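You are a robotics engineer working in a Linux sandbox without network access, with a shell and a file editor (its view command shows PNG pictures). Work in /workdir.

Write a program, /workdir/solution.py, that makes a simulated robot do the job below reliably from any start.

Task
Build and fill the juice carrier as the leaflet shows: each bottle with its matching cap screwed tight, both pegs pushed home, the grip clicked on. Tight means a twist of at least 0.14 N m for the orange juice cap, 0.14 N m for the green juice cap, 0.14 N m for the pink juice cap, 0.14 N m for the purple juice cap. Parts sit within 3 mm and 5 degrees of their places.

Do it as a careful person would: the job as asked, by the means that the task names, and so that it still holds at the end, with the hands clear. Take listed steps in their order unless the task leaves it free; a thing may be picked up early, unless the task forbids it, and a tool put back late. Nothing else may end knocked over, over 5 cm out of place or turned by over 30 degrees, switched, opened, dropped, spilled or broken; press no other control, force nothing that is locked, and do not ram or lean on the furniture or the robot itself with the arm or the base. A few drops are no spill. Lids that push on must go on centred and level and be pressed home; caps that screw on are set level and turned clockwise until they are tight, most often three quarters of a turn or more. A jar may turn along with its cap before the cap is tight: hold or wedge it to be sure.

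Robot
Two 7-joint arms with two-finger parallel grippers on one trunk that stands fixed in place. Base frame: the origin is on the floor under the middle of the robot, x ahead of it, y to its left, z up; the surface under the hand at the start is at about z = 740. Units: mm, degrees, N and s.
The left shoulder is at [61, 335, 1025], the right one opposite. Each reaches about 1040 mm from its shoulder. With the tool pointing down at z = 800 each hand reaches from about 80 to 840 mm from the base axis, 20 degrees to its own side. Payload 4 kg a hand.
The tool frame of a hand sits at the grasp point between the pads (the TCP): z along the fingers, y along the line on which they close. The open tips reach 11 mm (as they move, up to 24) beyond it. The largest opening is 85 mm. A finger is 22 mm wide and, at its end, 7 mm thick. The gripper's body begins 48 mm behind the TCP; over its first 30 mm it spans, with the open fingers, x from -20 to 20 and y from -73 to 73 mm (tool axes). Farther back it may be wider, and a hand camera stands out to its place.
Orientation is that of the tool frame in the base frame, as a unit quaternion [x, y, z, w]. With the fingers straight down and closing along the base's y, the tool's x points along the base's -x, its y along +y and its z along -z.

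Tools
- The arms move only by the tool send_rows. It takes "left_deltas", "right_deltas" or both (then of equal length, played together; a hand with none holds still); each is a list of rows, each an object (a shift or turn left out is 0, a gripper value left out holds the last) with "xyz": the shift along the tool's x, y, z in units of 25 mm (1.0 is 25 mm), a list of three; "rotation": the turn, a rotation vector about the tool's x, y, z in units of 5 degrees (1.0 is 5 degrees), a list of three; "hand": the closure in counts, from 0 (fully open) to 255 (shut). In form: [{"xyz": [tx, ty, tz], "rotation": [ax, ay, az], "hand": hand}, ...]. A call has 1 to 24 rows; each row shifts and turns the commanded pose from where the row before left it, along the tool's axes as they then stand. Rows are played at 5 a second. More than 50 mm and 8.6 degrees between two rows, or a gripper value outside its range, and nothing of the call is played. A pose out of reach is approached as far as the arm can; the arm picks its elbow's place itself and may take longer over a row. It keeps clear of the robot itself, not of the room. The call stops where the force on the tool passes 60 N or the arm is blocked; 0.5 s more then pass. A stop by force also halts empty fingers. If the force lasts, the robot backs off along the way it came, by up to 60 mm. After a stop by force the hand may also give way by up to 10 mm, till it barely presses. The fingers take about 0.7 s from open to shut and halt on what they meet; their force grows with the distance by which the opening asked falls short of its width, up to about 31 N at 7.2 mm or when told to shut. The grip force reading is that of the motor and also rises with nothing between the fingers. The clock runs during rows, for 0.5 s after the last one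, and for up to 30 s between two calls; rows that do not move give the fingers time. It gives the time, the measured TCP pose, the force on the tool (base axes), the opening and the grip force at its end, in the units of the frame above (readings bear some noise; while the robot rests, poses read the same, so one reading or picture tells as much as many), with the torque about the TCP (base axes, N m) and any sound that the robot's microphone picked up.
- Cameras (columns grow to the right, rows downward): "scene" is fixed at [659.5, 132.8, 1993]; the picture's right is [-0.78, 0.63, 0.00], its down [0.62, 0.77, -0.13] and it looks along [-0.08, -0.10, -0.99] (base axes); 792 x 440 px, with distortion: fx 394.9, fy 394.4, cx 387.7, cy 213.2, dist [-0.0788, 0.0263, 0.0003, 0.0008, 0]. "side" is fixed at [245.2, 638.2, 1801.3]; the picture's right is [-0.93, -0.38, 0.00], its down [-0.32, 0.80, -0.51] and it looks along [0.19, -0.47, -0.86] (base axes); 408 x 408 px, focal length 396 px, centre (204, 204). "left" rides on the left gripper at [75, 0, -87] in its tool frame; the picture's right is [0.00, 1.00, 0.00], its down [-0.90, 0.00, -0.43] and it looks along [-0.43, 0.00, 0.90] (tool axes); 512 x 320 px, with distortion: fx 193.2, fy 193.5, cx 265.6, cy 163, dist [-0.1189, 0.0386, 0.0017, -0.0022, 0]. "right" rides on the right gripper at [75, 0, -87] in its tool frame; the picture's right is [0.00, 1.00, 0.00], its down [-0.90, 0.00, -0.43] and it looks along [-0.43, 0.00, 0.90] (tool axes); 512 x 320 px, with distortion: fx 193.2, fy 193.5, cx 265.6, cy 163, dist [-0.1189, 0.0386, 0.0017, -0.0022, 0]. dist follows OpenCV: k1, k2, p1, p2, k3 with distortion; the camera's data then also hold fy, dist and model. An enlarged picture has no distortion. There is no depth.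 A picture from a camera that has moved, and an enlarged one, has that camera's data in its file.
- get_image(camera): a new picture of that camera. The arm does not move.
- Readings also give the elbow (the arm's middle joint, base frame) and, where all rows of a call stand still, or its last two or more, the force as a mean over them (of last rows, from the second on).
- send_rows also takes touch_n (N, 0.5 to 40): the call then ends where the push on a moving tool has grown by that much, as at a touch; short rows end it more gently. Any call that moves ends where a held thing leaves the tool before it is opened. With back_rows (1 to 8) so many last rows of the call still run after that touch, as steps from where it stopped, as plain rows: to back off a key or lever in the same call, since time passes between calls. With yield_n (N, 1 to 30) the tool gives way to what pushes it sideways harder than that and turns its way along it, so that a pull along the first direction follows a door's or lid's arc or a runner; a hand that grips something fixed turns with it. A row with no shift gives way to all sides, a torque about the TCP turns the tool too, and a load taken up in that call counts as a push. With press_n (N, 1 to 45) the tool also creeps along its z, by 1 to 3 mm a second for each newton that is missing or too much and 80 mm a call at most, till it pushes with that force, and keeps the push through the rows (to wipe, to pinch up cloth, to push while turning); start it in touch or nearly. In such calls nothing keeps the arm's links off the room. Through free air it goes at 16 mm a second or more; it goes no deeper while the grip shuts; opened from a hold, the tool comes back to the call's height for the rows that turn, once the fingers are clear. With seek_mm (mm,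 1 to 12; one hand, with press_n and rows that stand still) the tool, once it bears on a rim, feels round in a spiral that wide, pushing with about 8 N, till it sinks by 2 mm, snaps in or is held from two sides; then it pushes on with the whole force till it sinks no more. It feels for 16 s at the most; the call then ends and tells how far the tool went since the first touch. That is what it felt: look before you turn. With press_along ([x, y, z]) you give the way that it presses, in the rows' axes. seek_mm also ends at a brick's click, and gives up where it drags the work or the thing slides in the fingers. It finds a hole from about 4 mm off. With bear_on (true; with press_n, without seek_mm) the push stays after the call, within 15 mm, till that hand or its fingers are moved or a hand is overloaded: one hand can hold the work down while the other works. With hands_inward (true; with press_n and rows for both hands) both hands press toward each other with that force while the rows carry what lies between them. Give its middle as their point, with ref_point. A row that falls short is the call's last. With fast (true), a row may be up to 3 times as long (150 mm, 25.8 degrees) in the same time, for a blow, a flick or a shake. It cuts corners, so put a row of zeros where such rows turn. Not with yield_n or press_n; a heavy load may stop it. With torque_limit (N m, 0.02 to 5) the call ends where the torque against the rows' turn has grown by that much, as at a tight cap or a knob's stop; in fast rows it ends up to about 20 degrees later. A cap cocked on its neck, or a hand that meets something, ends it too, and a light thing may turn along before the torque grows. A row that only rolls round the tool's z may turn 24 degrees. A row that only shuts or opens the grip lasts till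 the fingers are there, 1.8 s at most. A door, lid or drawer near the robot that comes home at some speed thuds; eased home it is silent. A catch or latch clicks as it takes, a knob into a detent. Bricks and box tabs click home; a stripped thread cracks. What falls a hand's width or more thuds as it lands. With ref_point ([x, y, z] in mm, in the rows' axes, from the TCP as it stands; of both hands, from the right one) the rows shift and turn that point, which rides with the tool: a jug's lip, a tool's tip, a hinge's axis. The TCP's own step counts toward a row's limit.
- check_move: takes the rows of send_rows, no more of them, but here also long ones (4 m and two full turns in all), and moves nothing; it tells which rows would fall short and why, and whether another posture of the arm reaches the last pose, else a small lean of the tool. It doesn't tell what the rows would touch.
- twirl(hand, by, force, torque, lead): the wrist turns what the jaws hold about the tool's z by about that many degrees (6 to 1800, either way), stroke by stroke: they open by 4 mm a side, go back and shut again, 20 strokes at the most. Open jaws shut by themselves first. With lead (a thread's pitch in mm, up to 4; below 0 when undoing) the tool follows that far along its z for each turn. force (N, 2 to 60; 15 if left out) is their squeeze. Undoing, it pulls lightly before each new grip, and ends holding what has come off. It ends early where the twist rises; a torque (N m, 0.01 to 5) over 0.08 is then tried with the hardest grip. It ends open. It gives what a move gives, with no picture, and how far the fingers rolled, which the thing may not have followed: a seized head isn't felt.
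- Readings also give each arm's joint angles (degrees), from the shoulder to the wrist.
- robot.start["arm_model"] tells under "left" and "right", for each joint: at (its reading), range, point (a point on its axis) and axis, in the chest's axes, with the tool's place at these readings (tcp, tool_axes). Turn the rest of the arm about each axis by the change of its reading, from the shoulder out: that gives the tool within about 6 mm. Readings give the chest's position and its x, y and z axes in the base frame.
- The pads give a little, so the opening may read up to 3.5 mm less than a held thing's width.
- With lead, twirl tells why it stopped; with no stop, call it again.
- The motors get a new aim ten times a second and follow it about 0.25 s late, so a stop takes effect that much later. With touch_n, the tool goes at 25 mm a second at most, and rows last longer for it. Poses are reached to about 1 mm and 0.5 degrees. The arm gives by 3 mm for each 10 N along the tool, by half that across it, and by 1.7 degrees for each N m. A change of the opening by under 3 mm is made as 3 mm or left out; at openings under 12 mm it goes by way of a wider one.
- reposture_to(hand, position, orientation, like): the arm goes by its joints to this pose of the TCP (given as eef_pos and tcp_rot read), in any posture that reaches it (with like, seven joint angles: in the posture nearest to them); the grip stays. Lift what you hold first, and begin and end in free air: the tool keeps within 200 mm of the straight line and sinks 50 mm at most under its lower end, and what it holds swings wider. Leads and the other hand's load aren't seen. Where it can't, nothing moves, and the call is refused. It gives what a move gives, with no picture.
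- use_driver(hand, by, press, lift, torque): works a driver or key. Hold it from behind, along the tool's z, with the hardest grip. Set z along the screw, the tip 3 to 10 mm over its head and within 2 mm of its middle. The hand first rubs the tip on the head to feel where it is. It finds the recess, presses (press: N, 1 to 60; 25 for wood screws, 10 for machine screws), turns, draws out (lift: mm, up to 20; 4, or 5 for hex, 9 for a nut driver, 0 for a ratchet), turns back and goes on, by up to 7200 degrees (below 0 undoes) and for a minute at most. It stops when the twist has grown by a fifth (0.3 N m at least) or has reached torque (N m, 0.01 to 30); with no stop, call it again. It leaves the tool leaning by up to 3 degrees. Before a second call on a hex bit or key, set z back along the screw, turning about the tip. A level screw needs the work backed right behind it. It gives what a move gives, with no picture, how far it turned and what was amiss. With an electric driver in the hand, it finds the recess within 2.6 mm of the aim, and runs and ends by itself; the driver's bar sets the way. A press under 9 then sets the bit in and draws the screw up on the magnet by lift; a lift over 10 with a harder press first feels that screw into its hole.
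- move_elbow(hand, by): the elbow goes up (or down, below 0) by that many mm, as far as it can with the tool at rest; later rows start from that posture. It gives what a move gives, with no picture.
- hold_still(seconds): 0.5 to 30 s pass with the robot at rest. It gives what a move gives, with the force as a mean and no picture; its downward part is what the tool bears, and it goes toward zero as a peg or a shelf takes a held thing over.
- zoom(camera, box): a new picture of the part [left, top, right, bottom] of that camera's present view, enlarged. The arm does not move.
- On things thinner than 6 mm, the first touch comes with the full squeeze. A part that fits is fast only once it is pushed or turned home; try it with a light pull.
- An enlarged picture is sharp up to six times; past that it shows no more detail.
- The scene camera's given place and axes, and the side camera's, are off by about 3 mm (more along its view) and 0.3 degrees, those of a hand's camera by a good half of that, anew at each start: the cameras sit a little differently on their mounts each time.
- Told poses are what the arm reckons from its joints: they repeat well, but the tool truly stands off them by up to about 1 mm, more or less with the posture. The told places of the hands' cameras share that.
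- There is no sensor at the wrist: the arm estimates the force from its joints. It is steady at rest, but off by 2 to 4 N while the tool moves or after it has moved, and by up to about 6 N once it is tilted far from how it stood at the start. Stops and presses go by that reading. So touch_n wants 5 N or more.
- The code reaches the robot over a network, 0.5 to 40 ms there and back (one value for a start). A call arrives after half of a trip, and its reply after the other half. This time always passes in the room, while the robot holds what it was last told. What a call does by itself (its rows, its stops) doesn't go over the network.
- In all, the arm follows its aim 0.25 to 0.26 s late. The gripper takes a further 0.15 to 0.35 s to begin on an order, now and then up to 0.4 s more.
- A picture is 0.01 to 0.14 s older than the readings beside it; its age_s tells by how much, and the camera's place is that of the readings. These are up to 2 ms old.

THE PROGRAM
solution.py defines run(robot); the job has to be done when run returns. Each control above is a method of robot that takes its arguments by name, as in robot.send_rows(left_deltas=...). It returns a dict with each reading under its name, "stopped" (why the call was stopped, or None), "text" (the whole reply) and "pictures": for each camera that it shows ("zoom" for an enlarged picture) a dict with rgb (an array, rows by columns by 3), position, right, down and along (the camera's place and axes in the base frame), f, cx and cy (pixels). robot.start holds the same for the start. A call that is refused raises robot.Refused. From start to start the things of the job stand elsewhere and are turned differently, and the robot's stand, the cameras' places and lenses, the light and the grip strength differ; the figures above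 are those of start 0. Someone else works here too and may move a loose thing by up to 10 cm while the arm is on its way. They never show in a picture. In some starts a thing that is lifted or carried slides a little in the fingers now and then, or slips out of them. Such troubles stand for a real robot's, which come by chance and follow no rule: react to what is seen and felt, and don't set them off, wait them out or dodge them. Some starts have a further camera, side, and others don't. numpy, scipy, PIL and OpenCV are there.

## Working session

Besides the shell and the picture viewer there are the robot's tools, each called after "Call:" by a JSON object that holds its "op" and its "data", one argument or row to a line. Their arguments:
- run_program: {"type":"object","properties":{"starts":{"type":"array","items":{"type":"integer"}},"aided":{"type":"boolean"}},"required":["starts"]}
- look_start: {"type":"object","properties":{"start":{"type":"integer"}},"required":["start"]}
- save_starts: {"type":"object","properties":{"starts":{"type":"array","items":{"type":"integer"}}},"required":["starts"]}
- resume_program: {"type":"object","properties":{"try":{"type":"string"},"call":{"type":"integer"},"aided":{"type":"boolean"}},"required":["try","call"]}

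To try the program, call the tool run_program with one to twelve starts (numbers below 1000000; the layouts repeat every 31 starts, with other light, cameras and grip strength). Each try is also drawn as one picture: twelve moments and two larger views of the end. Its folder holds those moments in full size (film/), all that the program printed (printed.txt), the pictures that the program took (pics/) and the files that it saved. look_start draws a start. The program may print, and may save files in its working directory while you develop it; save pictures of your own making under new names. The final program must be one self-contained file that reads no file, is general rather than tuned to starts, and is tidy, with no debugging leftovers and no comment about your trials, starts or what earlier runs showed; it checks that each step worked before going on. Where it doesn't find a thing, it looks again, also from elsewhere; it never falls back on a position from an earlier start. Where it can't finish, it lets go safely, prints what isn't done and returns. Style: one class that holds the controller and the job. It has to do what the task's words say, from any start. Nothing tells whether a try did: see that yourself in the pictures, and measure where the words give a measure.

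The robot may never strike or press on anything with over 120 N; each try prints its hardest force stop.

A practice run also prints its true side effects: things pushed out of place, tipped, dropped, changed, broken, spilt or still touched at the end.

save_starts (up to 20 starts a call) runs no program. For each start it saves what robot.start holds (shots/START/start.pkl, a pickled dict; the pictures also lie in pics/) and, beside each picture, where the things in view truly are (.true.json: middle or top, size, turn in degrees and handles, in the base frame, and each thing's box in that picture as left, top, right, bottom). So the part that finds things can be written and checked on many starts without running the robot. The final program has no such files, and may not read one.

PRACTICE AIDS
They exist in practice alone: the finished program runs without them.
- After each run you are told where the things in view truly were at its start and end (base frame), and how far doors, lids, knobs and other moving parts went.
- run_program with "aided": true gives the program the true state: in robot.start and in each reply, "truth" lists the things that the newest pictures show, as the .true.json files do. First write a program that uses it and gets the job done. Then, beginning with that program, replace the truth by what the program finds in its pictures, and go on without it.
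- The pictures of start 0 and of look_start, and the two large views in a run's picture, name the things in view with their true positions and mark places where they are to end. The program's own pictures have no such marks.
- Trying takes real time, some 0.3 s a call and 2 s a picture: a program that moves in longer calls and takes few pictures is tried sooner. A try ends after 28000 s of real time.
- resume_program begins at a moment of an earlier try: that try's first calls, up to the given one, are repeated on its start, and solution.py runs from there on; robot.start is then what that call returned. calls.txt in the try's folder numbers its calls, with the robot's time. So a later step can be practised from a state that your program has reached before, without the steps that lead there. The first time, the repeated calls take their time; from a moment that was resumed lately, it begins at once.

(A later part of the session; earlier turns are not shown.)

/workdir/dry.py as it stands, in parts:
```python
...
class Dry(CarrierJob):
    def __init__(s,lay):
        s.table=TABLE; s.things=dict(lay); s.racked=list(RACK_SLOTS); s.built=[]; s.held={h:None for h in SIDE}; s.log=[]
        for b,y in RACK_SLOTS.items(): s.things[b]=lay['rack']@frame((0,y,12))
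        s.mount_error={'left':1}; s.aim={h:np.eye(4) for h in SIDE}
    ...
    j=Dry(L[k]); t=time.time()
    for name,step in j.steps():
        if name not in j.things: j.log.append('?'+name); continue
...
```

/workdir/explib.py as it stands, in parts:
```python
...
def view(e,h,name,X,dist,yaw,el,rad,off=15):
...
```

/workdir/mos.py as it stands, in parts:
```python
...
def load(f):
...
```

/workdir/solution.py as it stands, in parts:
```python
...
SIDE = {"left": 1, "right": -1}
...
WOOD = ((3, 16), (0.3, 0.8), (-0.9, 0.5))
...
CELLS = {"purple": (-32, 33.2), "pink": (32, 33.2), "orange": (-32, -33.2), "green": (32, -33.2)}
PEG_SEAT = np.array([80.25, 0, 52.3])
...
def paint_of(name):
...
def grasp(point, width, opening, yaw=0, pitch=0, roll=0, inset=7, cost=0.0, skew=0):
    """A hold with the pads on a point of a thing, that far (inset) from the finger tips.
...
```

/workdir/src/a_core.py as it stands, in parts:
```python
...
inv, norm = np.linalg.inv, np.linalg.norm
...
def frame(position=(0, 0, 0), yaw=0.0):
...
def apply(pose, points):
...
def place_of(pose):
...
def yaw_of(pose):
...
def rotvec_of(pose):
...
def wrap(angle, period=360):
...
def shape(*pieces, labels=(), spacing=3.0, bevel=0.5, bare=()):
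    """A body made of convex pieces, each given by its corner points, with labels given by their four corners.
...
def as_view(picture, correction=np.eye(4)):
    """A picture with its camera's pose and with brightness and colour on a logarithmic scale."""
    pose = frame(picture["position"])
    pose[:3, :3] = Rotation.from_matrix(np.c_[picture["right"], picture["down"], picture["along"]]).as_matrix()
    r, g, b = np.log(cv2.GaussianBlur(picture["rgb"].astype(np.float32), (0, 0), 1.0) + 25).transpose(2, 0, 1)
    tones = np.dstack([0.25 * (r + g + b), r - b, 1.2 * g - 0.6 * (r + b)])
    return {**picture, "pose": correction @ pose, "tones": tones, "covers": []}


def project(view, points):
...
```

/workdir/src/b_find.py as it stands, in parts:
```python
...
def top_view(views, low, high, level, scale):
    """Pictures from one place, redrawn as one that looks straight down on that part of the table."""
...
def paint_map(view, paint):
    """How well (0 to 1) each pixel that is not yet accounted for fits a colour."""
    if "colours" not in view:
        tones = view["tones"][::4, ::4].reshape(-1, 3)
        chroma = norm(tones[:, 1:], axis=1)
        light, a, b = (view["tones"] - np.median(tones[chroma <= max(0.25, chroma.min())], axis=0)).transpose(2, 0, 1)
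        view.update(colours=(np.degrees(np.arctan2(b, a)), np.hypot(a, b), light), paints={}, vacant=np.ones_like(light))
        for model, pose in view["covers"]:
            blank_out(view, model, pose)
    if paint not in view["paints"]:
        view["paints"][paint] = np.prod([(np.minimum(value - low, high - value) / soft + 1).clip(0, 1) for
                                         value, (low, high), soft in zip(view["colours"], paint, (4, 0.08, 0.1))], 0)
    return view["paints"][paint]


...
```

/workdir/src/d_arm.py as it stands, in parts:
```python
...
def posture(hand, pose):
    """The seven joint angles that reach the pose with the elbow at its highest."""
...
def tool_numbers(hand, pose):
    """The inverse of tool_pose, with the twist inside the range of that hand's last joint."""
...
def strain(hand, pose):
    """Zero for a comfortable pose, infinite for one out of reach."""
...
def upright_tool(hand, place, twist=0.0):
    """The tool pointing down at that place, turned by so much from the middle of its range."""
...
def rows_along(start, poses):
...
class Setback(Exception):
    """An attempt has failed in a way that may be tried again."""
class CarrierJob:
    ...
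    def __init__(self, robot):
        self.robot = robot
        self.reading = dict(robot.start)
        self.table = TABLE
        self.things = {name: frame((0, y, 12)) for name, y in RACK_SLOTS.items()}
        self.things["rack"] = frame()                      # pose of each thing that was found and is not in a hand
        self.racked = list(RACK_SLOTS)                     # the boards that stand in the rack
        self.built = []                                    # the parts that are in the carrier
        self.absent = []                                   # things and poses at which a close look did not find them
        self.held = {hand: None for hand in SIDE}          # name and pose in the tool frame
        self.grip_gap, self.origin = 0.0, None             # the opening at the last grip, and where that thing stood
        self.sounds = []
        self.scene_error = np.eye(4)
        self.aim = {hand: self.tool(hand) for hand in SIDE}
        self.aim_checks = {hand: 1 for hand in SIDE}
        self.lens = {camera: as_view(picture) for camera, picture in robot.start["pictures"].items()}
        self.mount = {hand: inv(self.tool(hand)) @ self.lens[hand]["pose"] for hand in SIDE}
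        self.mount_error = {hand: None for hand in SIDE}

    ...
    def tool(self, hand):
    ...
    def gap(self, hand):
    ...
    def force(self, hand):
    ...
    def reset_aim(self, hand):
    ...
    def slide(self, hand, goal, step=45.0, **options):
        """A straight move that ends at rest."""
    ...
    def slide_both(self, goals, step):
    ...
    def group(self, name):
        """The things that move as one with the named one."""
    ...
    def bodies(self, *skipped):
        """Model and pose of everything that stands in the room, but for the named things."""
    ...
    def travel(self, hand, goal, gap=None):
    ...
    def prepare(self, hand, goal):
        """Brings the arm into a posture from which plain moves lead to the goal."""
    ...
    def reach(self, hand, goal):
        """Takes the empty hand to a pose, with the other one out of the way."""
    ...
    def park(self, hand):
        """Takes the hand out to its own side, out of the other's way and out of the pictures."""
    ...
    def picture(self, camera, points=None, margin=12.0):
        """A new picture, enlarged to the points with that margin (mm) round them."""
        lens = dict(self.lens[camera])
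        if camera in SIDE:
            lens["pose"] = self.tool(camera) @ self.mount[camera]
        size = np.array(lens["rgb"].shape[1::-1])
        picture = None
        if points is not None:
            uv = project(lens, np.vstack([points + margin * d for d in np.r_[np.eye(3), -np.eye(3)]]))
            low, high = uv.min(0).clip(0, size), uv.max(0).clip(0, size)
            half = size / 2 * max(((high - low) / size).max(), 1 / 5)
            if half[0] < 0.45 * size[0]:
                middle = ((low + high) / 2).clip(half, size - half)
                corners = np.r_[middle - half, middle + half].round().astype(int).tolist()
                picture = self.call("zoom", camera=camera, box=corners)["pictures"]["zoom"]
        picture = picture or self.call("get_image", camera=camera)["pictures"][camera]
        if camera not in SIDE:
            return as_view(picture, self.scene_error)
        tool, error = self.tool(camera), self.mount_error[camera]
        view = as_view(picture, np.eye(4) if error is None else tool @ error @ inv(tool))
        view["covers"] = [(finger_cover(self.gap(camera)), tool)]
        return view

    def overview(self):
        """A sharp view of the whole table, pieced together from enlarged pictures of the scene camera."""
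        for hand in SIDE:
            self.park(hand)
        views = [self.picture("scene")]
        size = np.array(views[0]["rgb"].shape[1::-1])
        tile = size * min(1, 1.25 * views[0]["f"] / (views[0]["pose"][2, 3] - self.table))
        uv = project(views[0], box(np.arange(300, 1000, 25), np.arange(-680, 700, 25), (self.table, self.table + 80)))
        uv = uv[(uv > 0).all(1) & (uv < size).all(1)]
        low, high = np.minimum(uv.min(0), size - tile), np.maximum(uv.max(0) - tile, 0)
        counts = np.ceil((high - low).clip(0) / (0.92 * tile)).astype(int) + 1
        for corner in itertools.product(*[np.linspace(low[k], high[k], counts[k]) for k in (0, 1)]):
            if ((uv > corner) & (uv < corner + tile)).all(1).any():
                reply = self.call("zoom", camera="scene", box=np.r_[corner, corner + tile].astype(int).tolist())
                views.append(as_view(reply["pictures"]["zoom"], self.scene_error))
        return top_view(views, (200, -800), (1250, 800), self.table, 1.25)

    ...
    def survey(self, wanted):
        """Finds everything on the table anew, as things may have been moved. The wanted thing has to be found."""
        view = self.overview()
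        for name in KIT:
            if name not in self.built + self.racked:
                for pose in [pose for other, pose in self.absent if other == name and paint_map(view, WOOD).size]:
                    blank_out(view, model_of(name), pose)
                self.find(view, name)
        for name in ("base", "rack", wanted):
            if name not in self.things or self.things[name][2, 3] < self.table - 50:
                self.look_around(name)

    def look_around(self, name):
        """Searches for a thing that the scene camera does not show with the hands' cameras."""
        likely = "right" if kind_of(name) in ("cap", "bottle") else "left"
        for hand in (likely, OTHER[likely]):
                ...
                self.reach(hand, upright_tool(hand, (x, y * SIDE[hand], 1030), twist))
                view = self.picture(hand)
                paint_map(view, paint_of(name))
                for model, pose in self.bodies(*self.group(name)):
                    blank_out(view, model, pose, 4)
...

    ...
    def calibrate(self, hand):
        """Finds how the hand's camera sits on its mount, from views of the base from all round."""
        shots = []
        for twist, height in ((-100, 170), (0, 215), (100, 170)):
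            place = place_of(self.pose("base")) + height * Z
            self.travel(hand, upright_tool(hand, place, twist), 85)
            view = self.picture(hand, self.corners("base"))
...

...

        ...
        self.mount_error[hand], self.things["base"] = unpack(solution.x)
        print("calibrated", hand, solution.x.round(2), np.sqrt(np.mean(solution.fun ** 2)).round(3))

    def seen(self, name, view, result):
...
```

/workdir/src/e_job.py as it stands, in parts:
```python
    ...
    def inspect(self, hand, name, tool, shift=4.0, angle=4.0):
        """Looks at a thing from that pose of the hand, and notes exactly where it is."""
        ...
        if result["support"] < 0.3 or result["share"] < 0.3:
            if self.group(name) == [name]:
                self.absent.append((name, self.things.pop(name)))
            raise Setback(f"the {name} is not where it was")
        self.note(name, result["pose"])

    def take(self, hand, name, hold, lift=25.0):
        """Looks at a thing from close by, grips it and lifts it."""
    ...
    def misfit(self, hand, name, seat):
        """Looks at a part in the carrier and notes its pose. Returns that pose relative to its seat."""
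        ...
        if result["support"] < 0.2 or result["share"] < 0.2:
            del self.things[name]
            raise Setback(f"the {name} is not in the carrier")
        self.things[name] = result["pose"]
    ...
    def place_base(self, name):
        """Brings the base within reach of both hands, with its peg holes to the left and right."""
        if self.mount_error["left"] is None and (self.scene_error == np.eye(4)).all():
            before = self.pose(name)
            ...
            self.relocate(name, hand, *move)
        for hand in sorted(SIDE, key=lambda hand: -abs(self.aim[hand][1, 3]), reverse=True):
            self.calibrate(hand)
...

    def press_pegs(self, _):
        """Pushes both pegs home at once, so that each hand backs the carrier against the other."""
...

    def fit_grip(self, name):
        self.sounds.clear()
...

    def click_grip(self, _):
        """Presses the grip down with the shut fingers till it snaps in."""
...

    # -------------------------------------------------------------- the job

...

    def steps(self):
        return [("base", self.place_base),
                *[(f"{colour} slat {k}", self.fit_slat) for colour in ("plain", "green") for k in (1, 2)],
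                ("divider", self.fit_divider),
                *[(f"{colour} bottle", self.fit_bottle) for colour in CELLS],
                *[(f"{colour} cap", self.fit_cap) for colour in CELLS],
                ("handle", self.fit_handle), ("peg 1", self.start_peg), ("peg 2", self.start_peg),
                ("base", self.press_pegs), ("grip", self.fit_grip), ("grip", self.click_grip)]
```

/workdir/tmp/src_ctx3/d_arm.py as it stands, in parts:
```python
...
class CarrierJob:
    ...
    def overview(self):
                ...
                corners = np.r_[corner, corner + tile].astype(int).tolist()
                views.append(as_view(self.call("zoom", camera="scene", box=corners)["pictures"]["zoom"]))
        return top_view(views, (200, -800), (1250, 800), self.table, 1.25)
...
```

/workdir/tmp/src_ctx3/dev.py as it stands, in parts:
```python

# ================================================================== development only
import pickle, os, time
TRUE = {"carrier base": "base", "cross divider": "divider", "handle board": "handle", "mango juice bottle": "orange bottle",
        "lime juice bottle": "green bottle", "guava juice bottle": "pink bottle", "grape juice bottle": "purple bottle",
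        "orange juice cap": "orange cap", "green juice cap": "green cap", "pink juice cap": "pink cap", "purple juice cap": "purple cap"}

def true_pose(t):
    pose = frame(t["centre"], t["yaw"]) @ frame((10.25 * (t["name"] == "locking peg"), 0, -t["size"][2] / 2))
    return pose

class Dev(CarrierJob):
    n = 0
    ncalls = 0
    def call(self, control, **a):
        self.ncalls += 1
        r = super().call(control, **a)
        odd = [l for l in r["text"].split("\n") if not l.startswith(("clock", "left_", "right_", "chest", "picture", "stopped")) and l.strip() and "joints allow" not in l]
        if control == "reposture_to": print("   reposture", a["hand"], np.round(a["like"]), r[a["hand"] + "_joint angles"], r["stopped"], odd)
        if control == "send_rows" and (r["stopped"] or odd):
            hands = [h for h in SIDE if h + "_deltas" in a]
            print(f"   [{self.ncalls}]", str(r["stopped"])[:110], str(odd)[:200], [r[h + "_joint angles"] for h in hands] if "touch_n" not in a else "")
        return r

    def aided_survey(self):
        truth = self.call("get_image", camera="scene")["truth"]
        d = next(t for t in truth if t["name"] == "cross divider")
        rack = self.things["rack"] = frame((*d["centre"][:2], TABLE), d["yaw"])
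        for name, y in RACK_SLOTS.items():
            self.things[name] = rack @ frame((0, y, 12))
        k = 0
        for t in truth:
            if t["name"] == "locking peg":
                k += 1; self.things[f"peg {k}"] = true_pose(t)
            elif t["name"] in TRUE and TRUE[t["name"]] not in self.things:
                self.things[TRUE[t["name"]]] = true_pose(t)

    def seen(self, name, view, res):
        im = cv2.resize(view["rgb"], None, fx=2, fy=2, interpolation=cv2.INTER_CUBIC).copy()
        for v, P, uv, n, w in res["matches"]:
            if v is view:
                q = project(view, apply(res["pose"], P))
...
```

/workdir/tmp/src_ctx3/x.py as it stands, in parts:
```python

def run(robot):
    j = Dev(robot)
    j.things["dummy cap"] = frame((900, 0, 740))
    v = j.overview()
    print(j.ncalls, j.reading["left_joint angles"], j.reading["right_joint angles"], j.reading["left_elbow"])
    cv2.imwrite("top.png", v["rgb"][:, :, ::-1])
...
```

```bash
cd /workdir; python3 - <<'E'
a=open('src/a_core.py').read()
a=a.replace('''    return {**picture, "pose": correction @ pose, "tones": tones, "covers": []}''','''    some = tones[::4, ::4].reshape(-1, 3)
    chroma = norm(some[:, 1:], axis=1)
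    light, u, v = (tones - np.median(some[chroma <= max(0.25, chroma.min())], axis=0)).transpose(2, 0, 1)
    return {**picture, "pose": correction @ pose, "tones": tones, "covers": [], "paints": {},
            "colours": (np.degrees(np.arctan2(v, u)), np.hypot(u, v), light), "vacant": np.ones_like(light)}''')
a=a.replace('''    """A picture with its camera's pose and with brightness and colour on a logarithmic scale."""''','''    """A picture with its camera's pose, its tones on a logarithmic scale, and its colours against its grey parts."""''')
open('src/a_core.py','w').write(a)
b=open('src/b_find.py').read()
i=b.index('    if "colours" not in view:'); j=b.index('    if paint not in view["paints"]')
b=b[:i]+b[j:]
b=b.replace('each pixel that is not yet accounted for fits','each pixel fits')
open('src/b_find.py','w').write(b)
d=open('src/d_arm.py').read()
d=d.replace('''                for pose in [pose for other, pose in self.absent if other == name and paint_map(view, WOOD).size]:''','''                for pose in [pose for other, pose in self.absent if other == name]:''')
d=d.replace('''                paint_map(view, paint_of(name))
                for model, pose in self.bodies(*self.group(name)):''','''                for model, pose in self.bodies(*self.group(name)) + view["covers"]:''')
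d=d.replace('''        self.sounds = []
''','''        self.finished = []                                 # the steps done that do not add a part
        self.sounds = []
''')
d=d.replace('''        self.scene_error = np.eye(4)
''','''        self.scene_error = None
''')
d=d.replace("as_view(picture, self.scene_error)","as_view(picture)").replace('["zoom"], self.scene_error)','["zoom"])')
d=d.replace('''        return top_view(views, (200, -800), (1250, 800), self.table, 1.25)''','''        view = top_view(views, (200, -800), (1250, 800), self.table, 1.25)
        return view if self.scene_error is None else {**view, "pose": self.scene_error @ view["pose"]}''')
d=d.replace('''        print("calibrated", hand, solution.x.round(2), np.sqrt(np.mean(solution.fun ** 2)).round(3))
''','')
d=d.replace('''        shots = []
        for twist, height''','''        shots, self.mount_error[hand] = [], None
        for twist, height''')
d=d.replace("self.travel(hand, upright_tool(hand, place, twist), 85)","self.reach(hand, upright_tool(hand, place, twist))")
open('src/d_arm.py','w').write(d)
e=open('src/e_job.py').read()
e=e.replace('''        if self.mount_error["left"] is None and (self.scene_error == np.eye(4)).all():''','''        if self.scene_error is None:''')
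e=e.replace('''        for hand in sorted(SIDE, key=lambda hand: -abs(self.aim[hand][1, 3]), reverse=True):''','''        for hand in sorted(SIDE, key=lambda hand: abs(self.aim[hand][1, 3])):''')
e=e.replace('''            if self.group(name) == [name]:
                self.absent.append((name, self.things.pop(name)))
            raise Setback(f"the {name} is not where it was")''','''            if name not in ("base", *self.racked):
                self.forget(name)
            raise Setback(f"the {name} is not where it was")''')
e=e.replace('''    def take(self''','''    def forget(self, name):
        self.absent.append((name, self.things.pop(name)))
        self.built = [other for other in self.built if other != name]

    def take(self''')
e=e.replace('''            del self.things[name]
            raise Setback(f"the {name} is not in the carrier")''','''            self.forget(name)
            raise Setback(f"the {name} is not in the carrier")''')
i=e.index('    def press_pegs('); j=e.index('    def fit_grip(')
e=e[:i]+'''    def press_pegs(self, name):
        """Pushes both pegs home at once, so that each hand backs the carrier against the other."""
        self.inspect("left", name, upright_tool("left", place_of(self.pose(name)) + (0, 130, 220)), 3, 3)
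        base, ends, pushers, outward = self.pose(name), {}, {}, {}
        for hand in SIDE:
            ends[hand] = frame(yaw=0 if base[1, 0] * SIDE[hand] > 0 else 180)
            outward[hand] = (base @ ends[hand])[:3, 0]
            pushers[hand] = base @ ends[hand] @ grasp((89, 0, 59), 0, 0, 180, -25, inset=0)["pose"] @ frame(11 * X)

        def standing_off(distance):
            return {hand: frame(distance * outward[hand]) @ pushers[hand] for hand in SIDE}

        for hand, goal in standing_off(30).items():
            self.prepare(hand, goal)
            self.travel(hand, goal @ frame(-60 * Z), 0)
            self.slide(hand, goal, 15)
        for distance in (17, *np.arange(14, -45, -2.5)):
            free = self.slide_both(standing_off(distance), 4)
            rest = sum((place_of(self.tool(hand)) - place_of(pushers[hand])) @ outward[hand] for hand in SIDE)
            push = np.mean([self.force(hand) @ outward[hand] for hand in SIDE])
            if not free or push > (30 if rest < 1 else 48) or rest < -8:
                break
        for distance, step in ((10, 4), (30, 10)):
            self.slide_both(standing_off(distance), step)
        self.slide_both({hand: self.aim[hand] @ frame(-60 * Z) for hand in SIDE}, 20)
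        for hand in SIDE:
            self.set_gap(hand, 85)
            self.misfit(hand, max(("peg 1", "peg 2"), key=lambda peg: place_of(self.pose(peg)) @ outward[hand]),
                        ends[hand] @ frame(PEG_SEAT))
        if abs(rest) > 4:
            raise Setback("the pegs are not home")

'''+e[j:]
i=e.index('    def click_grip('); j=e.index('    # -------------------------------------------------------------- the job')
e=e[:i]+'''    def click_grip(self, name):
        """Presses the grip down with the shut fingers till it snaps in."""
        tips = [grasp((0, 0, 20), 0, 0, yaw, inset=0)["pose"] for yaw in (0, 180)]
        hand, tip = min(itertools.product(SIDE, tips), key=lambda option: strain(option[0], self.pose(name) @ option[1]))
        self.inspect(hand, name, self.pose(name) @ tip @ frame(-70 * Z), 2, 2)
        pusher = self.pose(name) @ tip
        self.slide(hand, pusher @ frame(-30 * Z), gap=0)
        self.slide(hand, pusher @ frame(-5 * Z), 10)
        for depth in range(0, 42, 3):
            self.aim[hand], rows = pusher @ frame(depth * Z), rows_along(self.aim[hand], [pusher @ frame(depth * Z)])
            if self.call("send_rows", **{f"{hand}_deltas": rows})["stopped"]:
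                self.reset_aim(hand)
            if self.reading["stopped"] or self.force(hand)[2] > (20 if self.sounds else 50):
                break
        self.slide(hand, pusher @ frame(-70 * Z), 15)
        if not self.sounds:
            raise Setback("the grip did not click")

'''+e[j:]
i=e.index('    def steps(')
e=e[:i]+'''    def steps(self):
        """The steps that are still to do, in the leaflet's order: title, the thing that it needs, and method."""
        parts = [(f"{colour} slat {k}", self.fit_slat) for colour in ("plain", "green") for k in (1, 2)]
        parts += [("divider", self.fit_divider), *[(f"{colour} bottle", self.fit_bottle) for colour in CELLS]]
        parts += [*[(f"{colour} cap", self.fit_cap) for colour in CELLS], ("handle", self.fit_handle)]
        parts += [("peg 1", self.start_peg), ("peg 2", self.start_peg)]
        steps = [("placing the base", "base", self.place_base), *[(name, name, step) for name, step in parts],
                 ("pressing the pegs", "base", self.press_pegs),
                 ("grip", "grip", self.fit_grip), ("clicking the grip", "grip", self.click_grip)]
        return [step for step in steps if step[0] not in self.built + self.finished]

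    def attempt(self, title, action):
        try:
            action()
        except (Setback, self.robot.Refused) as trouble:
            print(f"{title}: {trouble}")
            return False
        return True

    def do_step(self, title, name, step):
        self.survey(name)
        step(name)
        self.absent.clear()
        if title != name:
            self.finished.append(title)

    def run(self):
        setbacks = []
        while self.steps():
            title, name, step = self.steps()[0]
            if not self.attempt(title, lambda: self.do_step(title, name, step)):
                setbacks.append(title)
                recovered = any(self.attempt("drawing back", self.recover) for _ in range(3))
                if not recovered or setbacks.count(title) > 4:
                    break
        for hand in SIDE:
            self.attempt("clearing the hands", lambda: self.park(hand))
        print("Not done:", ", ".join(step[0] for step in self.steps())) if self.steps() else print("The carrier is done.")
'''
open('src/e_job.py','w').write(e)
open('src/dev.py','w').write('''

# ================================================================== development only
import pickle, os, time, glob, traceback
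TRUE = {"carrier base": "base", "cross divider": "divider", "handle board": "handle", "mango juice bottle": "orange bottle",
        "lime juice bottle": "green bottle", "guava juice bottle": "pink bottle", "grape juice bottle": "purple bottle",
        "orange juice cap": "orange cap", "green juice cap": "green cap", "pink juice cap": "pink cap", "purple juice cap": "purple cap"}

def true_pose(t):
    return frame(t["centre"], t["yaw"]) @ frame((10.25 * (t["name"] == "locking peg"), 0, -t["size"][2] / 2))

def log(*a):
    with open("log.txt", "a") as f: print(*a, file=f)

def slim(view):
    return {k: v for k, v in view.items() if k not in ("tones", "colours", "paints", "vacant", "covers")}

class Dev(CarrierJob):
    n = 0
    ncalls = 0
    stop_before = None
    def call(self, control, **a):
        self.ncalls += 1
        r = super().call(control, **a)
        odd = [l for l in r["text"].split("\\n") if not l.startswith(("clock", "left_", "right_", "chest", "picture", "stopped")) and l.strip() and "joints allow" not in l]
        if control == "reposture_to": log(f"   [{self.ncalls}] reposture", a["hand"], np.round(a["like"]), r[a["hand"] + "_joint angles"], r["stopped"], odd)
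        if control == "twirl": log(f"   [{self.ncalls}] twirl", a["by"], r["stopped"], r.get("fingers rolled"), odd[:3])
        if control == "send_rows":
            hands = [h for h in SIDE if h + "_deltas" in a]
            if len(hands) == 2 or "press_n" in a: log(f"   [{self.ncalls}] press", [(r[h + "_eef_pos"], r[h + "_wrist_force"], r[h + "_moment"][2]) for h in hands])
            if r["stopped"] or odd:
                log(f"   [{self.ncalls}]", str(r["stopped"])[:150].replace("the force on the tool changed by as much as was asked", "TOUCH")[:90], str(odd)[:200], [r[h + "_joint angles"] for h in hands] if "touch_n" not in a else "")
        if r.get("truth") and a.get("camera") == "scene" and control == "get_image": self.truth = r["truth"]
        return r

    def set_gap(self, hand, gap):
        super().set_gap(hand, gap)
        if gap == 0: log(f"   [{self.ncalls}] shut {hand}", self.gap(hand), self.force(hand))

    def lower(self, hand, goal, *a, **k):
        r = super().lower(hand, goal, *a, **k)
        log(f"   [{self.ncalls}] lower short {r:.1f}", self.force(hand))
        return r

    def take(self, hand, name, hold, *a):
        log(f"   take {name} {hand}", tool_numbers(hand, self.pose(name) @ hold["pick"]).round(), posture(hand, self.pose(name) @ hold["pick"]).round())
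        super().take(hand, name, hold, *a)

    def calibrate(self, hand):
        super().calibrate(hand)
        e = inv(frame(place_of(self.mount[hand]))) @ self.mount_error[hand] @ frame(place_of(self.mount[hand]))
        log("   calibrated", hand, place_of(e).round(1), rotvec_of(e).round(2), place_of(self.pose("base")).round(1))

    def overview(self):
        v = super().overview()
        self.n += 1
        cv2.imwrite(f"f{self.n:03d}_top.jpg", v["rgb"][:, :, ::-1])
        if not os.path.exists("top.pkl") and not self.built: pickle.dump({"view": slim(v), "truth": getattr(self, "truth", [])}, open("top.pkl", "wb"))
        self.finds = [f"  f{self.n:03d} top:"]
        return v

    def found(self, name, view, pose, merit):
        old = self.things.get(name)
        d = 999 if old is None else norm(place_of(old) - place_of(pose))
        self.finds.append(f"{name[:2]}{name.split()[-1][0]} {merit:.2f}" + (f" AT {place_of(pose).round().astype(int).tolist()} {yaw_of(pose):.0f} d{d:.0f}" if d > 6 else ""))

    def survey(self, name):
        self.finds = []
        try: super().survey(name)
        finally:
            log(*self.finds)
            self.tell()

    def tell(self):
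        now = {}
        for t in getattr(self, "truth", []):
            k = t["name"]
            while k in now: k += "+"
            now[k] = (*[int(v) for v in t["centre"]], int(t["yaw"]), t.get("tilt"))
        old = getattr(self, "told", {})
        ch = [f"{k} {v}" for k, v in now.items() if k in old and (norm(np.subtract(v[:3], old[k][:3])) > 1.5 or abs(wrap(v[3] - old[k][3])) > 1 or v[4] != old[k][4])]
        if ch: log("  truth:", "; ".join(ch))
        self.told = now

    def seen(self, name, view, res):
        im = cv2.resize(view["rgb"], None, fx=2, fy=2, interpolation=cv2.INTER_CUBIC).copy()
        for v, P, uv, n, w in res["matches"]:
            if v is view:
                q = project(view, apply(res["pose"], P))
                for a, b, nn, ww in zip(q, uv, n, w):
                    ok = abs((a - b) @ nn) < 1 and ww > 0.01
                    cv2.circle(im, tuple(int(round(t * 16)) for t in (a + 0.5) * 2 - 0.5), 18, (0, 255, 255) if ok else (255, 0, 0), -1, cv2.LINE_AA, 4)
        self.n += 1
        cv2.imwrite(f"f{self.n:03d}_{name.replace(' ', '_')}.jpg", im[:, :, ::-1])
        old = self.pose(name)
        d = inv(old) @ res["pose"]
        with open(f"f{self.n:03d}.pkl", "wb") as f:
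            pickle.dump({"name": name, "view": slim(view), "old": old, "new": res["pose"], "things": dict(self.things), "held": dict(self.held), "tools": {h: self.tool(h) for h in SIDE}, "gaps": {h: self.gap(h) for h in SIDE}}, f)
        who = traceback.extract_stack()[-2].name
        who = traceback.extract_stack()[-3].name if who == "refine" else who
        log(f"  f{self.n:03d} {who} {name}: sup {res['support']:.2f}/{res['count']} col {res.get('share', -1):.2f} at {place_of(res['pose']).round(1)} {yaw_of(res['pose']):.1f} d {place_of(d).round(1)} {rotvec_of(d).round(1)}")

    def state(self):
        s = {k: v for k, v in self.__dict__.items() if k not in ("robot", "lens")}
        s["reading"] = {k: v for k, v in self.reading.items() if k != "pictures"}
        s["lens"] = {c: {**slim(l), "rgb": np.zeros(l["rgb"].shape[:2] + (0,))} for c, l in self.lens.items()}
        return s

    def mark(self, label):
        log(f"== {label} call {self.ncalls} clock {self.reading['clock']} real {time.time() - T0:.0f} cpu {time.process_time():.0f}")
        with open(f"state_{self.reading['clock']:.1f}_{self.ncalls}.pkl", "wb") as f:
            pickle.dump(self.state(), f)

    def attempt(self, title, action):
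        self.mark(title)
        if title == self.stop_before: raise SystemExit
        def loud():
            try: action()
            except Exception as e:
                log("!!", title, repr(e)); raise
        return super().attempt(title, loud)

T0 = time.time()

def make(robot):
    if robot.start["clock"] == 0: return Dev(robot)
    for f in sorted(glob.glob(f"/workdir/runs/*/state_{robot.start['clock']:.1f}_*.pkl"), reverse=True):
        s = pickle.load(open(f, "rb"))
        if all(norm(np.subtract(s["reading"][k], robot.start[k])) < 0.5 for k in ("left_eef_pos", "right_eef_pos")):
            job = Dev.__new__(Dev)
            job.__dict__.update(s); job.robot = robot; job.reading.update(robot.start); job.stop_before = None
            log("resumed", f)
            return job
    raise RuntimeError("no state")
''')
open('src/x.py','w').write('''

def run(robot):
    make(robot).run()
''')
E
sed -i 's/for name,step in j.steps():/for _,name,step in j.steps():/; s/s.log=\[\]/s.log=[]; s.finished=[]; s.scene_error=1/' dry.py
./build.sh dev.py x.py; python3 dry.py 3; python3 -m pyflakes solution.py 2>/dev/null; sed -n '/def find(/,/def look_around/p' src/d_arm.py | head -5
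```

```text
ok 0.8
3 <orange bottle l 0 [557, -53]>[330, 150]> <base l 0 [641, 118]>[540, 20]> pl1:l1 pl2:l4 gr1:l0 gr2:l0 push:l1 did:l1 pub:r0 pib:r0 orb:l0 grb:l0 puc:r0 pic:r0 <orange cap r 0 [734, -75]>[580, -225]> orc:r0 grc:l0 hah:l0L pe1:l3 pe2:l3 grg:l1 4s
    def find(self, view, name):
        """Searches a picture for a thing. Returns whether it was found; if not, it stays where it was last seen."""
        old = self.things.get(name)
        parts = [(model_of(other), paint_of(other), np.eye(4) if other == name else inv(old) @ self.things[other])
                 for other in self.group(name)]
```

Call:
{"op": "run_program", "data": {
  "starts": [1,2],
  "aided": true
}}

```text
start 1: the program ran to its end; ended at 1262 s after 669 calls; force stops 0; side effects: none; picture: runs/031_start1/film.png
truly, at the start (base frame, mm): carrier base middle [597.0, 28.0, 779.0], turned 74.0 degrees; plain slat middle [644.0, 234.0, 767.0], turned -89.0 degrees; green slat middle [609.0, 234.0, 767.0], turned -89.0 degrees; plain slat middle [714.0, 235.0, 767.0], turned -89.0 degrees; green slat middle [679.0, 234.0, 767.0], turned -89.0 degrees; cross divider middle [749.0, 235.0, 782.0], turned -89.0 degrees; handle board middle [789.0, 235.0, 844.0], turned -89.0 degrees; locking peg middle [419.0, 110.0, 748.0], turned -38.0 degrees; locking peg middle [637.0, 333.0, 748.0], turned 8.0 degrees; mango juice bottle middle [723.0, -161.0, 799.0], turned -4.0 degrees; lime juice bottle middle [616.0, -385.0, 799.0], turned -167.0 degrees; guava juice bottle middle [545.0, -147.0, 799.0], turned -101.0 degrees; grape juice bottle middle [762.0, -29.0, 799.0], turned 178.0 degrees; orange juice cap middle [642.0, -294.0, 747.0], turned -58.0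 degrees; green juice cap middle [804.0, -162.0, 747.0], turned 47.0 degrees; pink juice cap middle [636.0, -207.0, 747.0], turned 29.0 degrees
truly, at the end (base frame, mm): carrier base middle [433.0, -2.0, 779.0], turned 74.0 degrees; plain slat middle [373.0, 14.0, 767.0], turned -105.0 degrees; green slat middle [373.0, 15.0, 797.0], turned -106.0 degrees; plain slat middle [494.0, -19.0, 767.0], turned -106.0 degrees; green slat middle [493.0, -19.0, 797.0], turned -106.0 degrees; cross divider middle [433.0, -2.0, 782.0], turned -15.0 degrees; handle board middle [433.0, -2.0, 845.0], turned -105.0 degrees; locking peg middle [414.0, -77.0, 799.0], turned -100.0 degrees; locking peg middle [453.0, 65.0, 800.0], turned 75.0 degrees; mango juice bottle middle [457.0, -41.0, 811.0], turned 73.0 degrees; lime juice bottle middle [473.0, 20.0, 811.0], turned -108.0 degrees; guava juice bottle middle [408.0, 37.0, 811.0], turned -107.0 degrees; grape juice bottle middle [393.0, -24.0, 811.0], turned 164.0 degrees; orange juice cap middle [457.0, -41.0, 865.0], turned -130.0 degrees; green juice cap middle [473.0, 20.0, 865.0], turned -31.0 degrees; pink juice cap middle [408.0, 37.0, 865.0], turned -49.0 degrees
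peg 1: the fingers missed the peg 1
pressing the pegs: the peg 1 is not in the carrier
peg 1: the peg 1 is not where it was
peg 1: the peg 1 is not where it was
peg 1: the peg 1 is not where it was
peg 1: the peg 1 is not where it was
Not done: peg 1, pressing the pegs, grip, clicking the grip

start 2: the program ran to its end; ended at 1004 s after 486 calls; force stops 0; side effects: none; picture: runs/031_start2/film.png
truly, at the start (base frame, mm): carrier base middle [709.0, 112.0, 779.0], turned -81.0 degrees; plain slat middle [560.0, 326.0, 767.0], turned -83.0 degrees; green slat middle [526.0, 322.0, 767.0], turned -83.0 degrees; plain slat middle [630.0, 334.0, 767.0], turned -83.0 degrees; green slat middle [595.0, 330.0, 767.0], turned -83.0 degrees; cross divider middle [665.0, 338.0, 782.0], turned -83.0 degrees; handle board middle [704.0, 342.0, 844.0], turned -83.0 degrees; locking peg middle [567.0, 226.0, 748.0], turned -170.0 degrees; locking peg middle [777.0, 474.0, 748.0], turned 18.0 degrees; mango juice bottle middle [704.0, -121.0, 799.0], turned 63.0 degrees; lime juice bottle middle [571.0, 70.0, 799.0], turned 169.0 degrees; guava juice bottle middle [636.0, -19.0, 799.0], turned 112.0 degrees; grape juice bottle middle [678.0, -371.0, 799.0], turned 155.0 degrees; orange juice cap middle [663.0, -219.0, 747.0], turned 41.0 degrees; green juice cap middle [587.0, -372.0, 747.0], turned -125.0 degrees; pink juice cap middle [392.0, -131.0, 747.0], turned -127.0 degrees
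truly, at the end (base frame, mm): carrier base middle [407.0, -5.0, 779.0], turned -106.0 degrees; plain slat middle [347.0, 12.0, 767.0], turned -106.0 degrees; green slat middle [347.0, 12.0, 797.0], turned -106.0 degrees; plain slat middle [467.0, -22.0, 767.0], turned -106.0 degrees; green slat middle [466.0, -22.0, 797.0], turned -106.0 degrees; cross divider middle [406.0, -7.0, 782.0], turned -16.0 degrees; handle board middle [704.0, 342.0, 844.0], turned -83.0 degrees; locking peg middle [567.0, 226.0, 748.0], turned -170.0 degrees; locking peg middle [777.0, 474.0, 748.0], turned 18.0 degrees; mango juice bottle middle [429.0, -44.0, 811.0], turned 73.0 degrees; lime juice bottle middle [448.0, 16.0, 811.0], turned 166.0 degrees; guava juice bottle middle [382.0, 36.0, 811.0], turned 164.0 degrees; grape juice bottle middle [366.0, -27.0, 811.0], turned 162.0 degrees; orange juice cap middle [429.0, -44.0, 865.0], turned 55.0 degrees; green juice cap middle [439.0, -13.0, 830.0], turned 163.0 degrees; pink juice cap middle [382.0, 36.0, 865.0], turned -175.0 degrees
green cap: the green cap slipped out of the fingers
green cap: the green cap is nowhere to be seen
green cap: the green cap is nowhere to be seen
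green cap: the green cap is nowhere to be seen
green cap: the green cap is nowhere to be seen
Not done: green cap, handle, peg 1, peg 2, pressing the pegs, grip, clicking the grip
```

```bash
cd /workdir; cut -c1-190 runs/031_start1/log.txt | awk '/== peg 1/{p=1} p' | head -120
```

```text
== peg 1 call 442 clock 900.6 real 1085 cpu 95
   [444] reposture right [51. 17.  0. 78.  0. 85. 15.] [48.8, 16.9, -1.7, 78.2, 0.6, 84.8, 15.0] None []
  f106 top: lel 0.77 bab 0.84 rar 0.67 pe1 0.93 pe2 0.85 grg 0.58
  truth: handle board (423, -10, 844, -100, 0)
   take peg 1 left [647. 336. 767.   0.   0. 189.] [-0. 54.  0. 75.  0. 51. -8.]
  f107 inspect peg 1: sup 0.95/103 col 0.92 at [647.3 334.5 739.8] 7.9 d [ 0.6 -1.1 -0.2] [ 0.   0.  -0.6]
   [458] shut left 15.9 [ 0.4 -0.3  1.1]
  f108 check_load peg 1: sup 0.82/57 col -1.00 at [579.4 400.8 760.4] 0.3 d [-0.9 -0.3 -0.2] [-0.1  0.1  0.1]
   [463] lower short 1.0 [ 0.1 -0.9  1.2]
  f109 top: lel 0.77 bab 0.84 rar 0.68 pe1 0.82 pe2 0.86 grg 0.60
  truth: locking peg+ (571, 401, 748, 0, 0)
   take peg 1 left [594. 401. 769.  -0.  28. 180.] [-6. 70.  0. 44.  2. 94.  5.]
  f110 inspect peg 1: sup 0.87/91 col 0.99 at [581.3 400.8 739.5] 0.2 d [ 0.3  0.2 -0.5] [ 0.  -0.  -0.1]
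   [478] shut left 0.0 [ 1.  -0.5  1. ]
!! peg 1 Setback('the fingers missed the peg 1')
== drawing back call 479 clock 959.5 real 1143 cpu 104
== peg 1 call 480 clock 960.8 real 1144 cpu 104
  f111 top: lel 0.77 bab 0.85 rar 0.66 pe1 0.71 AT [506, 343, 740] -4 d95 pe2 0.87 grg 0.60
  truth: locking peg+ (497, 342, 748, -6, 0)
   take peg 1 left [520. 342. 769.   2.  28. 176.] [ 0. 59.  0. 70.  2. 79.  3.]
  f112 inspect peg 1: sup 0.86/91 col 0.99 at [507.  340.6 739.5] -6.4 d [ 0.9 -2.2 -0.5] [-0.  -0.  -2.4]
   [493] shut left 15.9 [ 0.9 -1.1  0.8]
  f113 line_up base: sup 0.90/103 col 0.92 at [422.8 -11.1 739.3] 80.0 d [-0.8  0.3 -0. ] [0.  0.  0.2]
  f114 check_load peg 1: sup 0.79/39 col -1.00 at [443.5  99.9 793. ] 79.9 d [-0.  -0.2  0.2] [-0.1 -0.4  0.1]
   [498] lower short 1.5 [2.  2.8 0.3]
  f115 start_peg base: sup 0.87/109 col 0.97 at [421.7 -18.5 739.1] 79.8 d [-7.5 -0.2 -0.2] [ 0.   0.  -0.3]
  f116 check_load peg 1: sup 0.83/30 col -1.00 at [438.9  77.4 792. ] 80.1 d [ 0.1 -0.  -0.1] [-0.  -0.5 -0. ]
== peg 2 call 501 clock 990.8 real 1180 cpu 109
  f117 top: lel 0.77 bab 0.78 rar 0.66 pe2 0.67 grg 0.59
  truth: carrier base (422, -18, 779, 80, 0); plain slat (360, -7, 767, -100, 0); green slat (360, -7, 797, -100, 0); plain slat+ (483, -29, 767, -100, 0); green slat+ (483, -29, 797, -100, 
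   take peg 2 left [421. 117. 767. -18.   9. 244.] [ 17.  42.   0. 111. -35.  36. -50.]
  f118 inspect peg 2: sup 0.79/121 col 0.96 at [426.5 103.1 739.6] -38.5 d [ 1.4 -1.7 -0.4] [-0.   0.  -0.2]
   [514] shut left 39.6 [-1.5  0.2  1.2]
  f119 check_load peg 2: sup 0.28/94 col -1.00 at [505.6 199.3 761.7] -0.1 d [ 0.1 -0.2  1. ] [-0.2 -0.  -0. ]
   [519] lower short 1.9 [-0.7 -0.3  5.9]
  f120 top: lel 0.77 bab 0.82 rar 0.68 pe2 0.74 grg 0.58
  truth: locking peg (495, 200, 748, -12, 0)
   take peg 2 left [519. 199. 769.   0.  28. 180.] [ 13.  61.   0.  66.  -6.  81. -10.]
  f121 inspect peg 2: sup 0.81/101 col 0.92 at [505.8 197.5 739.7] -11.7 d [ 0.4 -1.7 -0.3] [ -0.   -0.  -11.4]
   [534] shut left 15.9 [ 0.6 -0.8  0.3]
  f122 line_up base: sup 0.93/101 col 0.66 at [421.6 -17.  739.2] 79.7 d [1.4 0.4 0. ] [-0.   0.  -0.1]
  f123 check_load peg 2: sup 0.83/41 col -1.00 at [ 402.8 -126.4  789.2] -100.1 d [-2.9 -0.2 -1. ] [-0.   0.9  0.1]
   [540] lower short 2.6 [ 0.1 -5.5 -0.7]
  f124 start_peg base: sup 0.94/106 col 0.69 at [422.6 -10.9 739.1] 79.4 d [ 6.3  0.1 -0.1] [-0.   0.  -0.2]
  f125 check_load peg 2: sup 0.87/30 col -1.00 at [ 405.  -106.9  790.6] -100.2 d [0.2 0.  0.2] [ 0.  -0.4  0. ]
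== pressing the pegs call 543 clock 1054.2 real 1253 cpu 120
  f126 top: lel 0.77 bab 0.84 rar 0.69 grg 0.59
  truth: carrier base (423, -11, 779, 80, 0); plain slat (361, -1, 767, -100, 0); green slat (361, 0, 797, -100, 0); plain slat+ (484, -23, 767, -100, 0); green slat+ (484, -23, 797, -100, 0
  f127 inspect base: sup 0.88/148 col 0.94 at [421.7 -11.2 739. ] 79.6 d [-0.5  0.8 -0.1] [ 0.  -0.   0.1]
   [559] press [([444.9, 112.7, 813.1], [0.5, -1.2, -0.1], -0.08), ([401.6, -136.6, 814.9], [-1.2, 1.3, -0.1], -0.1)]
   [560] press [([443.8, 111.8, 813.1], [1.0, 1.5, 0.3], -0.13), ([402.0, -135.5, 814.6], [-1.7, -2.5, 0.1], -0.06)]
   [561] press [([443.7, 109.8, 812.8], [1.5, 4.2, -0.1], 0.04), ([402.1, -134.4, 813.6], [-1.9, -6.7, -0.4], -0.06)]
   [562] press [([444.1, 108.8, 812.3], [1.8, 5.8, 0.4], 0.2), ([403.0, -132.4, 813.5], [-2.0, -7.7, -0.9], 0.12)]
   [563] press [([443.3, 107.1, 812.6], [1.9, 6.6, 0.1], 0.16), ([403.2, -131.2, 813.1], [-1.7, -10.5, -0.2], 0.02)]
   [564] press [([443.0, 103.8, 812.1], [1.8, 6.4, -0.7], 0.16), ([403.8, -127.5, 812.8], [-2.6, -9.7, 0.5], 0.17)]
   [565] press [([443.2, 101.2, 812.2], [2.2, 7.1, -0.3], -0.06), ([404.0, -125.5, 812.8], [-3.1, -9.6, 0.0], -0.02)]
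   [566] press [([443.2, 101.1, 813.2], [2.1, 9.9, 0.0], 0.06), ([405.3, -125.2, 813.0], [-3.9, -11.9, 0.2], -0.04)]
   [567] press [([443.2, 100.8, 813.3], [1.4, 14.9, 1.1], 0.02), ([405.4, -122.8, 813.1], [-4.2, -12.1, -0.3], -0.15)]
   [568] press [([443.1, 100.7, 813.3], [2.1, 17.4, 1.8], 0.07), ([405.3, -122.1, 811.7], [-5.8, -15.8, 0.4], -0.13)]
   [569] press [([443.1, 100.6, 813.4], [1.5, 20.9, 2.0], 0.07), ([405.3, -121.8, 811.3], [-7.2, -18.9, 0.1], -0.07)]
   [570] press [([443.5, 100.4, 813.5], [2.1, 25.1, 2.9], 0.05), ([405.4, -121.7, 811.3], [-8.2, -23.2, 0.5], -0.05)]
   [571] press [([443.6, 100.4, 813.5], [2.4, 27.9, 2.9], 0.05), ([405.6, -121.5, 811.4], [-9.2, -27.1, 1.6], -0.05)]
   [572] press [([444.8, 100.3, 813.7], [2.7, 32.3, 5.4], 0.11), ([406.4, -121.1, 811.3], [-9.0, -30.8, 2.3], -0.03)]
   [573] press [([444.8, 100.2, 813.7], [2.7, 36.6, 5.8], 0.01), ([406.4, -120.8, 811.3], [-10.2, -35.0, 3.6], -0.04)]
   [574] press [([444.8, 100.1, 813.8], [3.6, 39.2, 5.9], 0.02), ([406.5, -120.4, 811.6], [-10.9, -39.0, 4.3], -0.02)]
   [575] press [([447.8, 100.1, 813.8], [3.7, 40.5, 7.4], -0.09), ([407.3, -119.5, 811.4], [-12.0, -41.5, 4.9], -0.07)]
   [576] press [([452.1, 100.7, 813.8], [4.2, 39.9, 10.3], 0.08), ([408.4, -117.4, 811.5], [-11.8, -42.5, 5.1], -0.07)]
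   [577] press [([453.6, 101.2, 813.7], [3.2, 42.4, 11.2], -0.17), ([408.3, -116.2, 811.7], [-12.4, -45.0, 5.9], 0.0)]
   [578] press [([462.9, 102.4, 812.5], [1.0, -0.7, 0.0], -0.1), ([407.9, -113.3, 811.6], [-1.4, -3.0, -0.4], 0.12)]
   [578] stopped in row 1 (left hand): the arm was blocked; the commanded pose is now the measured  ['stops so far: 1'] [[46.8, 42.5, 45.1, 111.7, -65.8, 54.6, -43.0], [35.6, 32.1, 24.9, 126
   [579] press [([443.1, 106.0, 815.1], [0.3, -1.0, 0.1], 0.01), ([400.8, -126.9, 815.4], [-0.8, 2.7, -0.1], -0.17)]
   [579] None ['stops so far: 1'] [[41.3, 42.5, 42.2, 112.6, -65.9, 59.9, -37.5], [30.4, 31.3, 23.5, 129.6, -75.8, 36.6, -42.3]]
   [580] press [([447.6, 125.7, 814.9], [-0.8, -1.8, -0.6], -0.06), ([397.1, -146.6, 815.2], [-0.4, 1.6, -1.0], 0.09)]
   [580] None ['stops so far: 1'] [[38.6, 42.6, 42.5, 112.6, -65.0, 60.7, -35.4], [27.6, 31.0, 24.2, 131.0, -75.3, 37.6, -39.1]]
   [581] press [([451.4, 151.7, 868.9], [-0.2, -2.0, 0.1], 0.03), ([392.3, -171.8, 869.9], [-0.3, 1.1, 0.1], -0.01)]
   [581] None ['stops so far: 1'] [[37.8, 36.4, 46.1, 110.2, -56.7, 65.8, -40.5], [28.4, 21.8, 29.9, 129.6, -59.0, 42.5, -52.3]]
   [582] None ['stops so far: 1'] [[37.8, 36.4, 46.1, 110.2, -56.6, 65.8, -40.5]]
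  f128 misfit base: sup 0.44/210 col 0.84 at [423.1 -12.3 739.7] 74.7 d [-0.8 -1.6  0.6] [-0.  -0.  -4.9]
  f129 misfit peg 1: sup 0.11/61 col 0.36 at [444.1  64.7 793.3] 74.6 d [-0.4 -0.1  1.3] [-0.  -0.1 -0.1]
!! pressing the pegs Setback('the peg 1 is not in the carrier')
== drawing back call 583 clock 1105.1 real 1336 cpu 125
   [584] None ['stops so far: 1'] [[36.9, 31.8, 48.5, 106.9, -50.6, 70.9, -44.6]]
   [585] None ['stops so far: 1'] [[29.1, 14.8, 33.9, 126.9, -47.5, 48.2, -61.7]]
== peg 1 call 585 clock 1107.9 real 1338 cpu 125
   [586] None ['stops so far: 1'] [[-26.9, 28.0, 56.1, 90.2, -23.5, 74.8, 38.0]]
   [587] None ['stops so far: 1'] [[-32.1, 25.1, 46.6, 90.0, -18.7, 73.1, 33.3]]
  f130 top: lel 0.77 bab 0.83 AT [433, 0, 740] 74 d15 rar 0.67 pe1 0.31 AT [440, 87, 740] -30 d999 grg 0.59
  truth: carrier base (433, -2, 779, 74, 0); plain slat (373, 14, 767, -105, 0); green slat (373, 15, 797, -106, 0); plain slat+ (494, -19, 767, -106, 0); green slat+ (493, -19, 797, -106, 0
   take peg 1 left [433.  98. 767. -19.   6. 252.] [ 19.  42.   0. 110. -39.  33. -57.]
   [595] None ['stops so far: 1'] [[43.2, 38.4, 43.9, 108.5, -53.5, 61.7, -42.4]]
  f131 inspect peg 1: sup 0.08/101 col 0.00 at [434.4  83.7 740.1] -28.7 d [-3.  -5.9  0.1] [0.  0.  1.2]
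!! peg 1 Setback('the peg 1 is not where it was')
== drawing back call 596 clock 1126.9 real 1362 cpu 132
   [597] None ['stops so far: 1'] [[42.8, 33.6, 46.6, 105.4, -47.5, 67.1, -46.5]]
== peg 1 call 597 clock 1128.3 real 1362 cpu 132
   [598] None ['stops so far: 1'] [[-27.5, 28.1, 56.0, 90.3, -24.1, 74.7, 38.7]]
   [606] None ['stops so far: 1'] [[13.3, 42.5, 33.6, 50.9, -22.2, 91.4, 27.4]]
   [608] None ['stops so far: 1'] [[38.3, 21.2, 67.8, 96.0, -20.3, 76.4, -51.0]]
   [610] None ['stops so far: 1'] [[37.5, 16.3, 21.9, 91.0, -6.3, 73.8, 92.1]]
   [611] None ['stops so far: 1'] [[36.2, 17.5, 16.0, 89.0, -5.1, 74.1, 111.1]]
  f132 top: lel 0.77 bab 0.83 rar 0.68 pe1 0.12 AT [596, 218, 740] -83 d999 grg 0.60 pe1 0.00 AT [0, 0, 740] 0 d999 pe1 0.00 AT [0, 0, 740] 0 d999 pe1 0.27 AT [465, 75, 740] 165 d999
   take peg 1 left [477.  81. 767. -34.   9.  75.] [ 10.  50.   0. 102. -53.  45. 139.]
   [613] None ['stops so far: 1'] [[8.8, 41.9, 8.3, 100.3, -48.6, 58.3, 136.4]]
  f133 inspect peg 1: sup 0.13/93 col 0.02 at [466.8  72.8 740. ] 165.5 d [-2.4  1.2  0. ] [-0.  -0.   0.1]
!! peg 1 Setback('the peg 1 is not where it was')
== drawing back call 614 clock 1157.9 real 1394 cpu 141
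   [615] None ['stops so far: 1'] [[6.3, 38.2, 9.7, 97.5, -44.6, 64.6, 133.6]]
== peg 1 call 615 clock 1159.3 real 1395 cpu 141
   [616] None ['stops so far: 1'] [[-22.3, 32.3, 67.2, 90.0, -30.4, 78.4, 44.6]]
   [617] None ['stops so far: 1'] [[-22.1, 32.2, 67.3, 90.1, -30.3, 78.2, 44.6]]
   [625] None ['stops so far: 1'] [[18.6, 45.1, 48.5, 51.3, -32.1, 94.1, 32.9]]
   [627] None ['stops so far: 1'] [[44.1, 30.1, 84.7, 96.1, -30.5, 82.1, -40.0]]
   [629] None ['stops so far: 1'] [[47.6, 17.8, 35.8, 91.2, -10.6, 74.6, 96.6]]
   [630] None ['stops so far: 1'] [[45.8, 18.6, 29.2, 89.0, -9.1, 74.9, 114.9]]
  f134 top: lel 0.78 bab 0.83 rar 0.69 pe1 0.10 AT [596, 221, 740] -82 d999 grg 0.55 pe1 0.00 AT [0, 0, 740] 0 d999 pe1 0.00 AT [0, 0, 740] 0 d999 pe1 0.28 AT [465, 75, 740] 170 d999
   take peg 1 left [477.  85. 766. -44.   8.  80.] [  4.  53.   0. 104. -64.  51. 151.]
   [632] None ['stops so far: 1'] [[7.2, 47.4, 16.9, 102.8, -62.1, 68.2, 150.8]]
  f135 inspect peg 1: sup 0.47/64 col 0.01 at [463.9  62.8 740.2] 164.1 d [-1.3 12.2  0.2] [ 0.   0.  -5.5]
!! peg 1 Setback('the peg 1 is not where it was')
== drawing back call 633 clock 1191.3 real 1429 cpu 150
```

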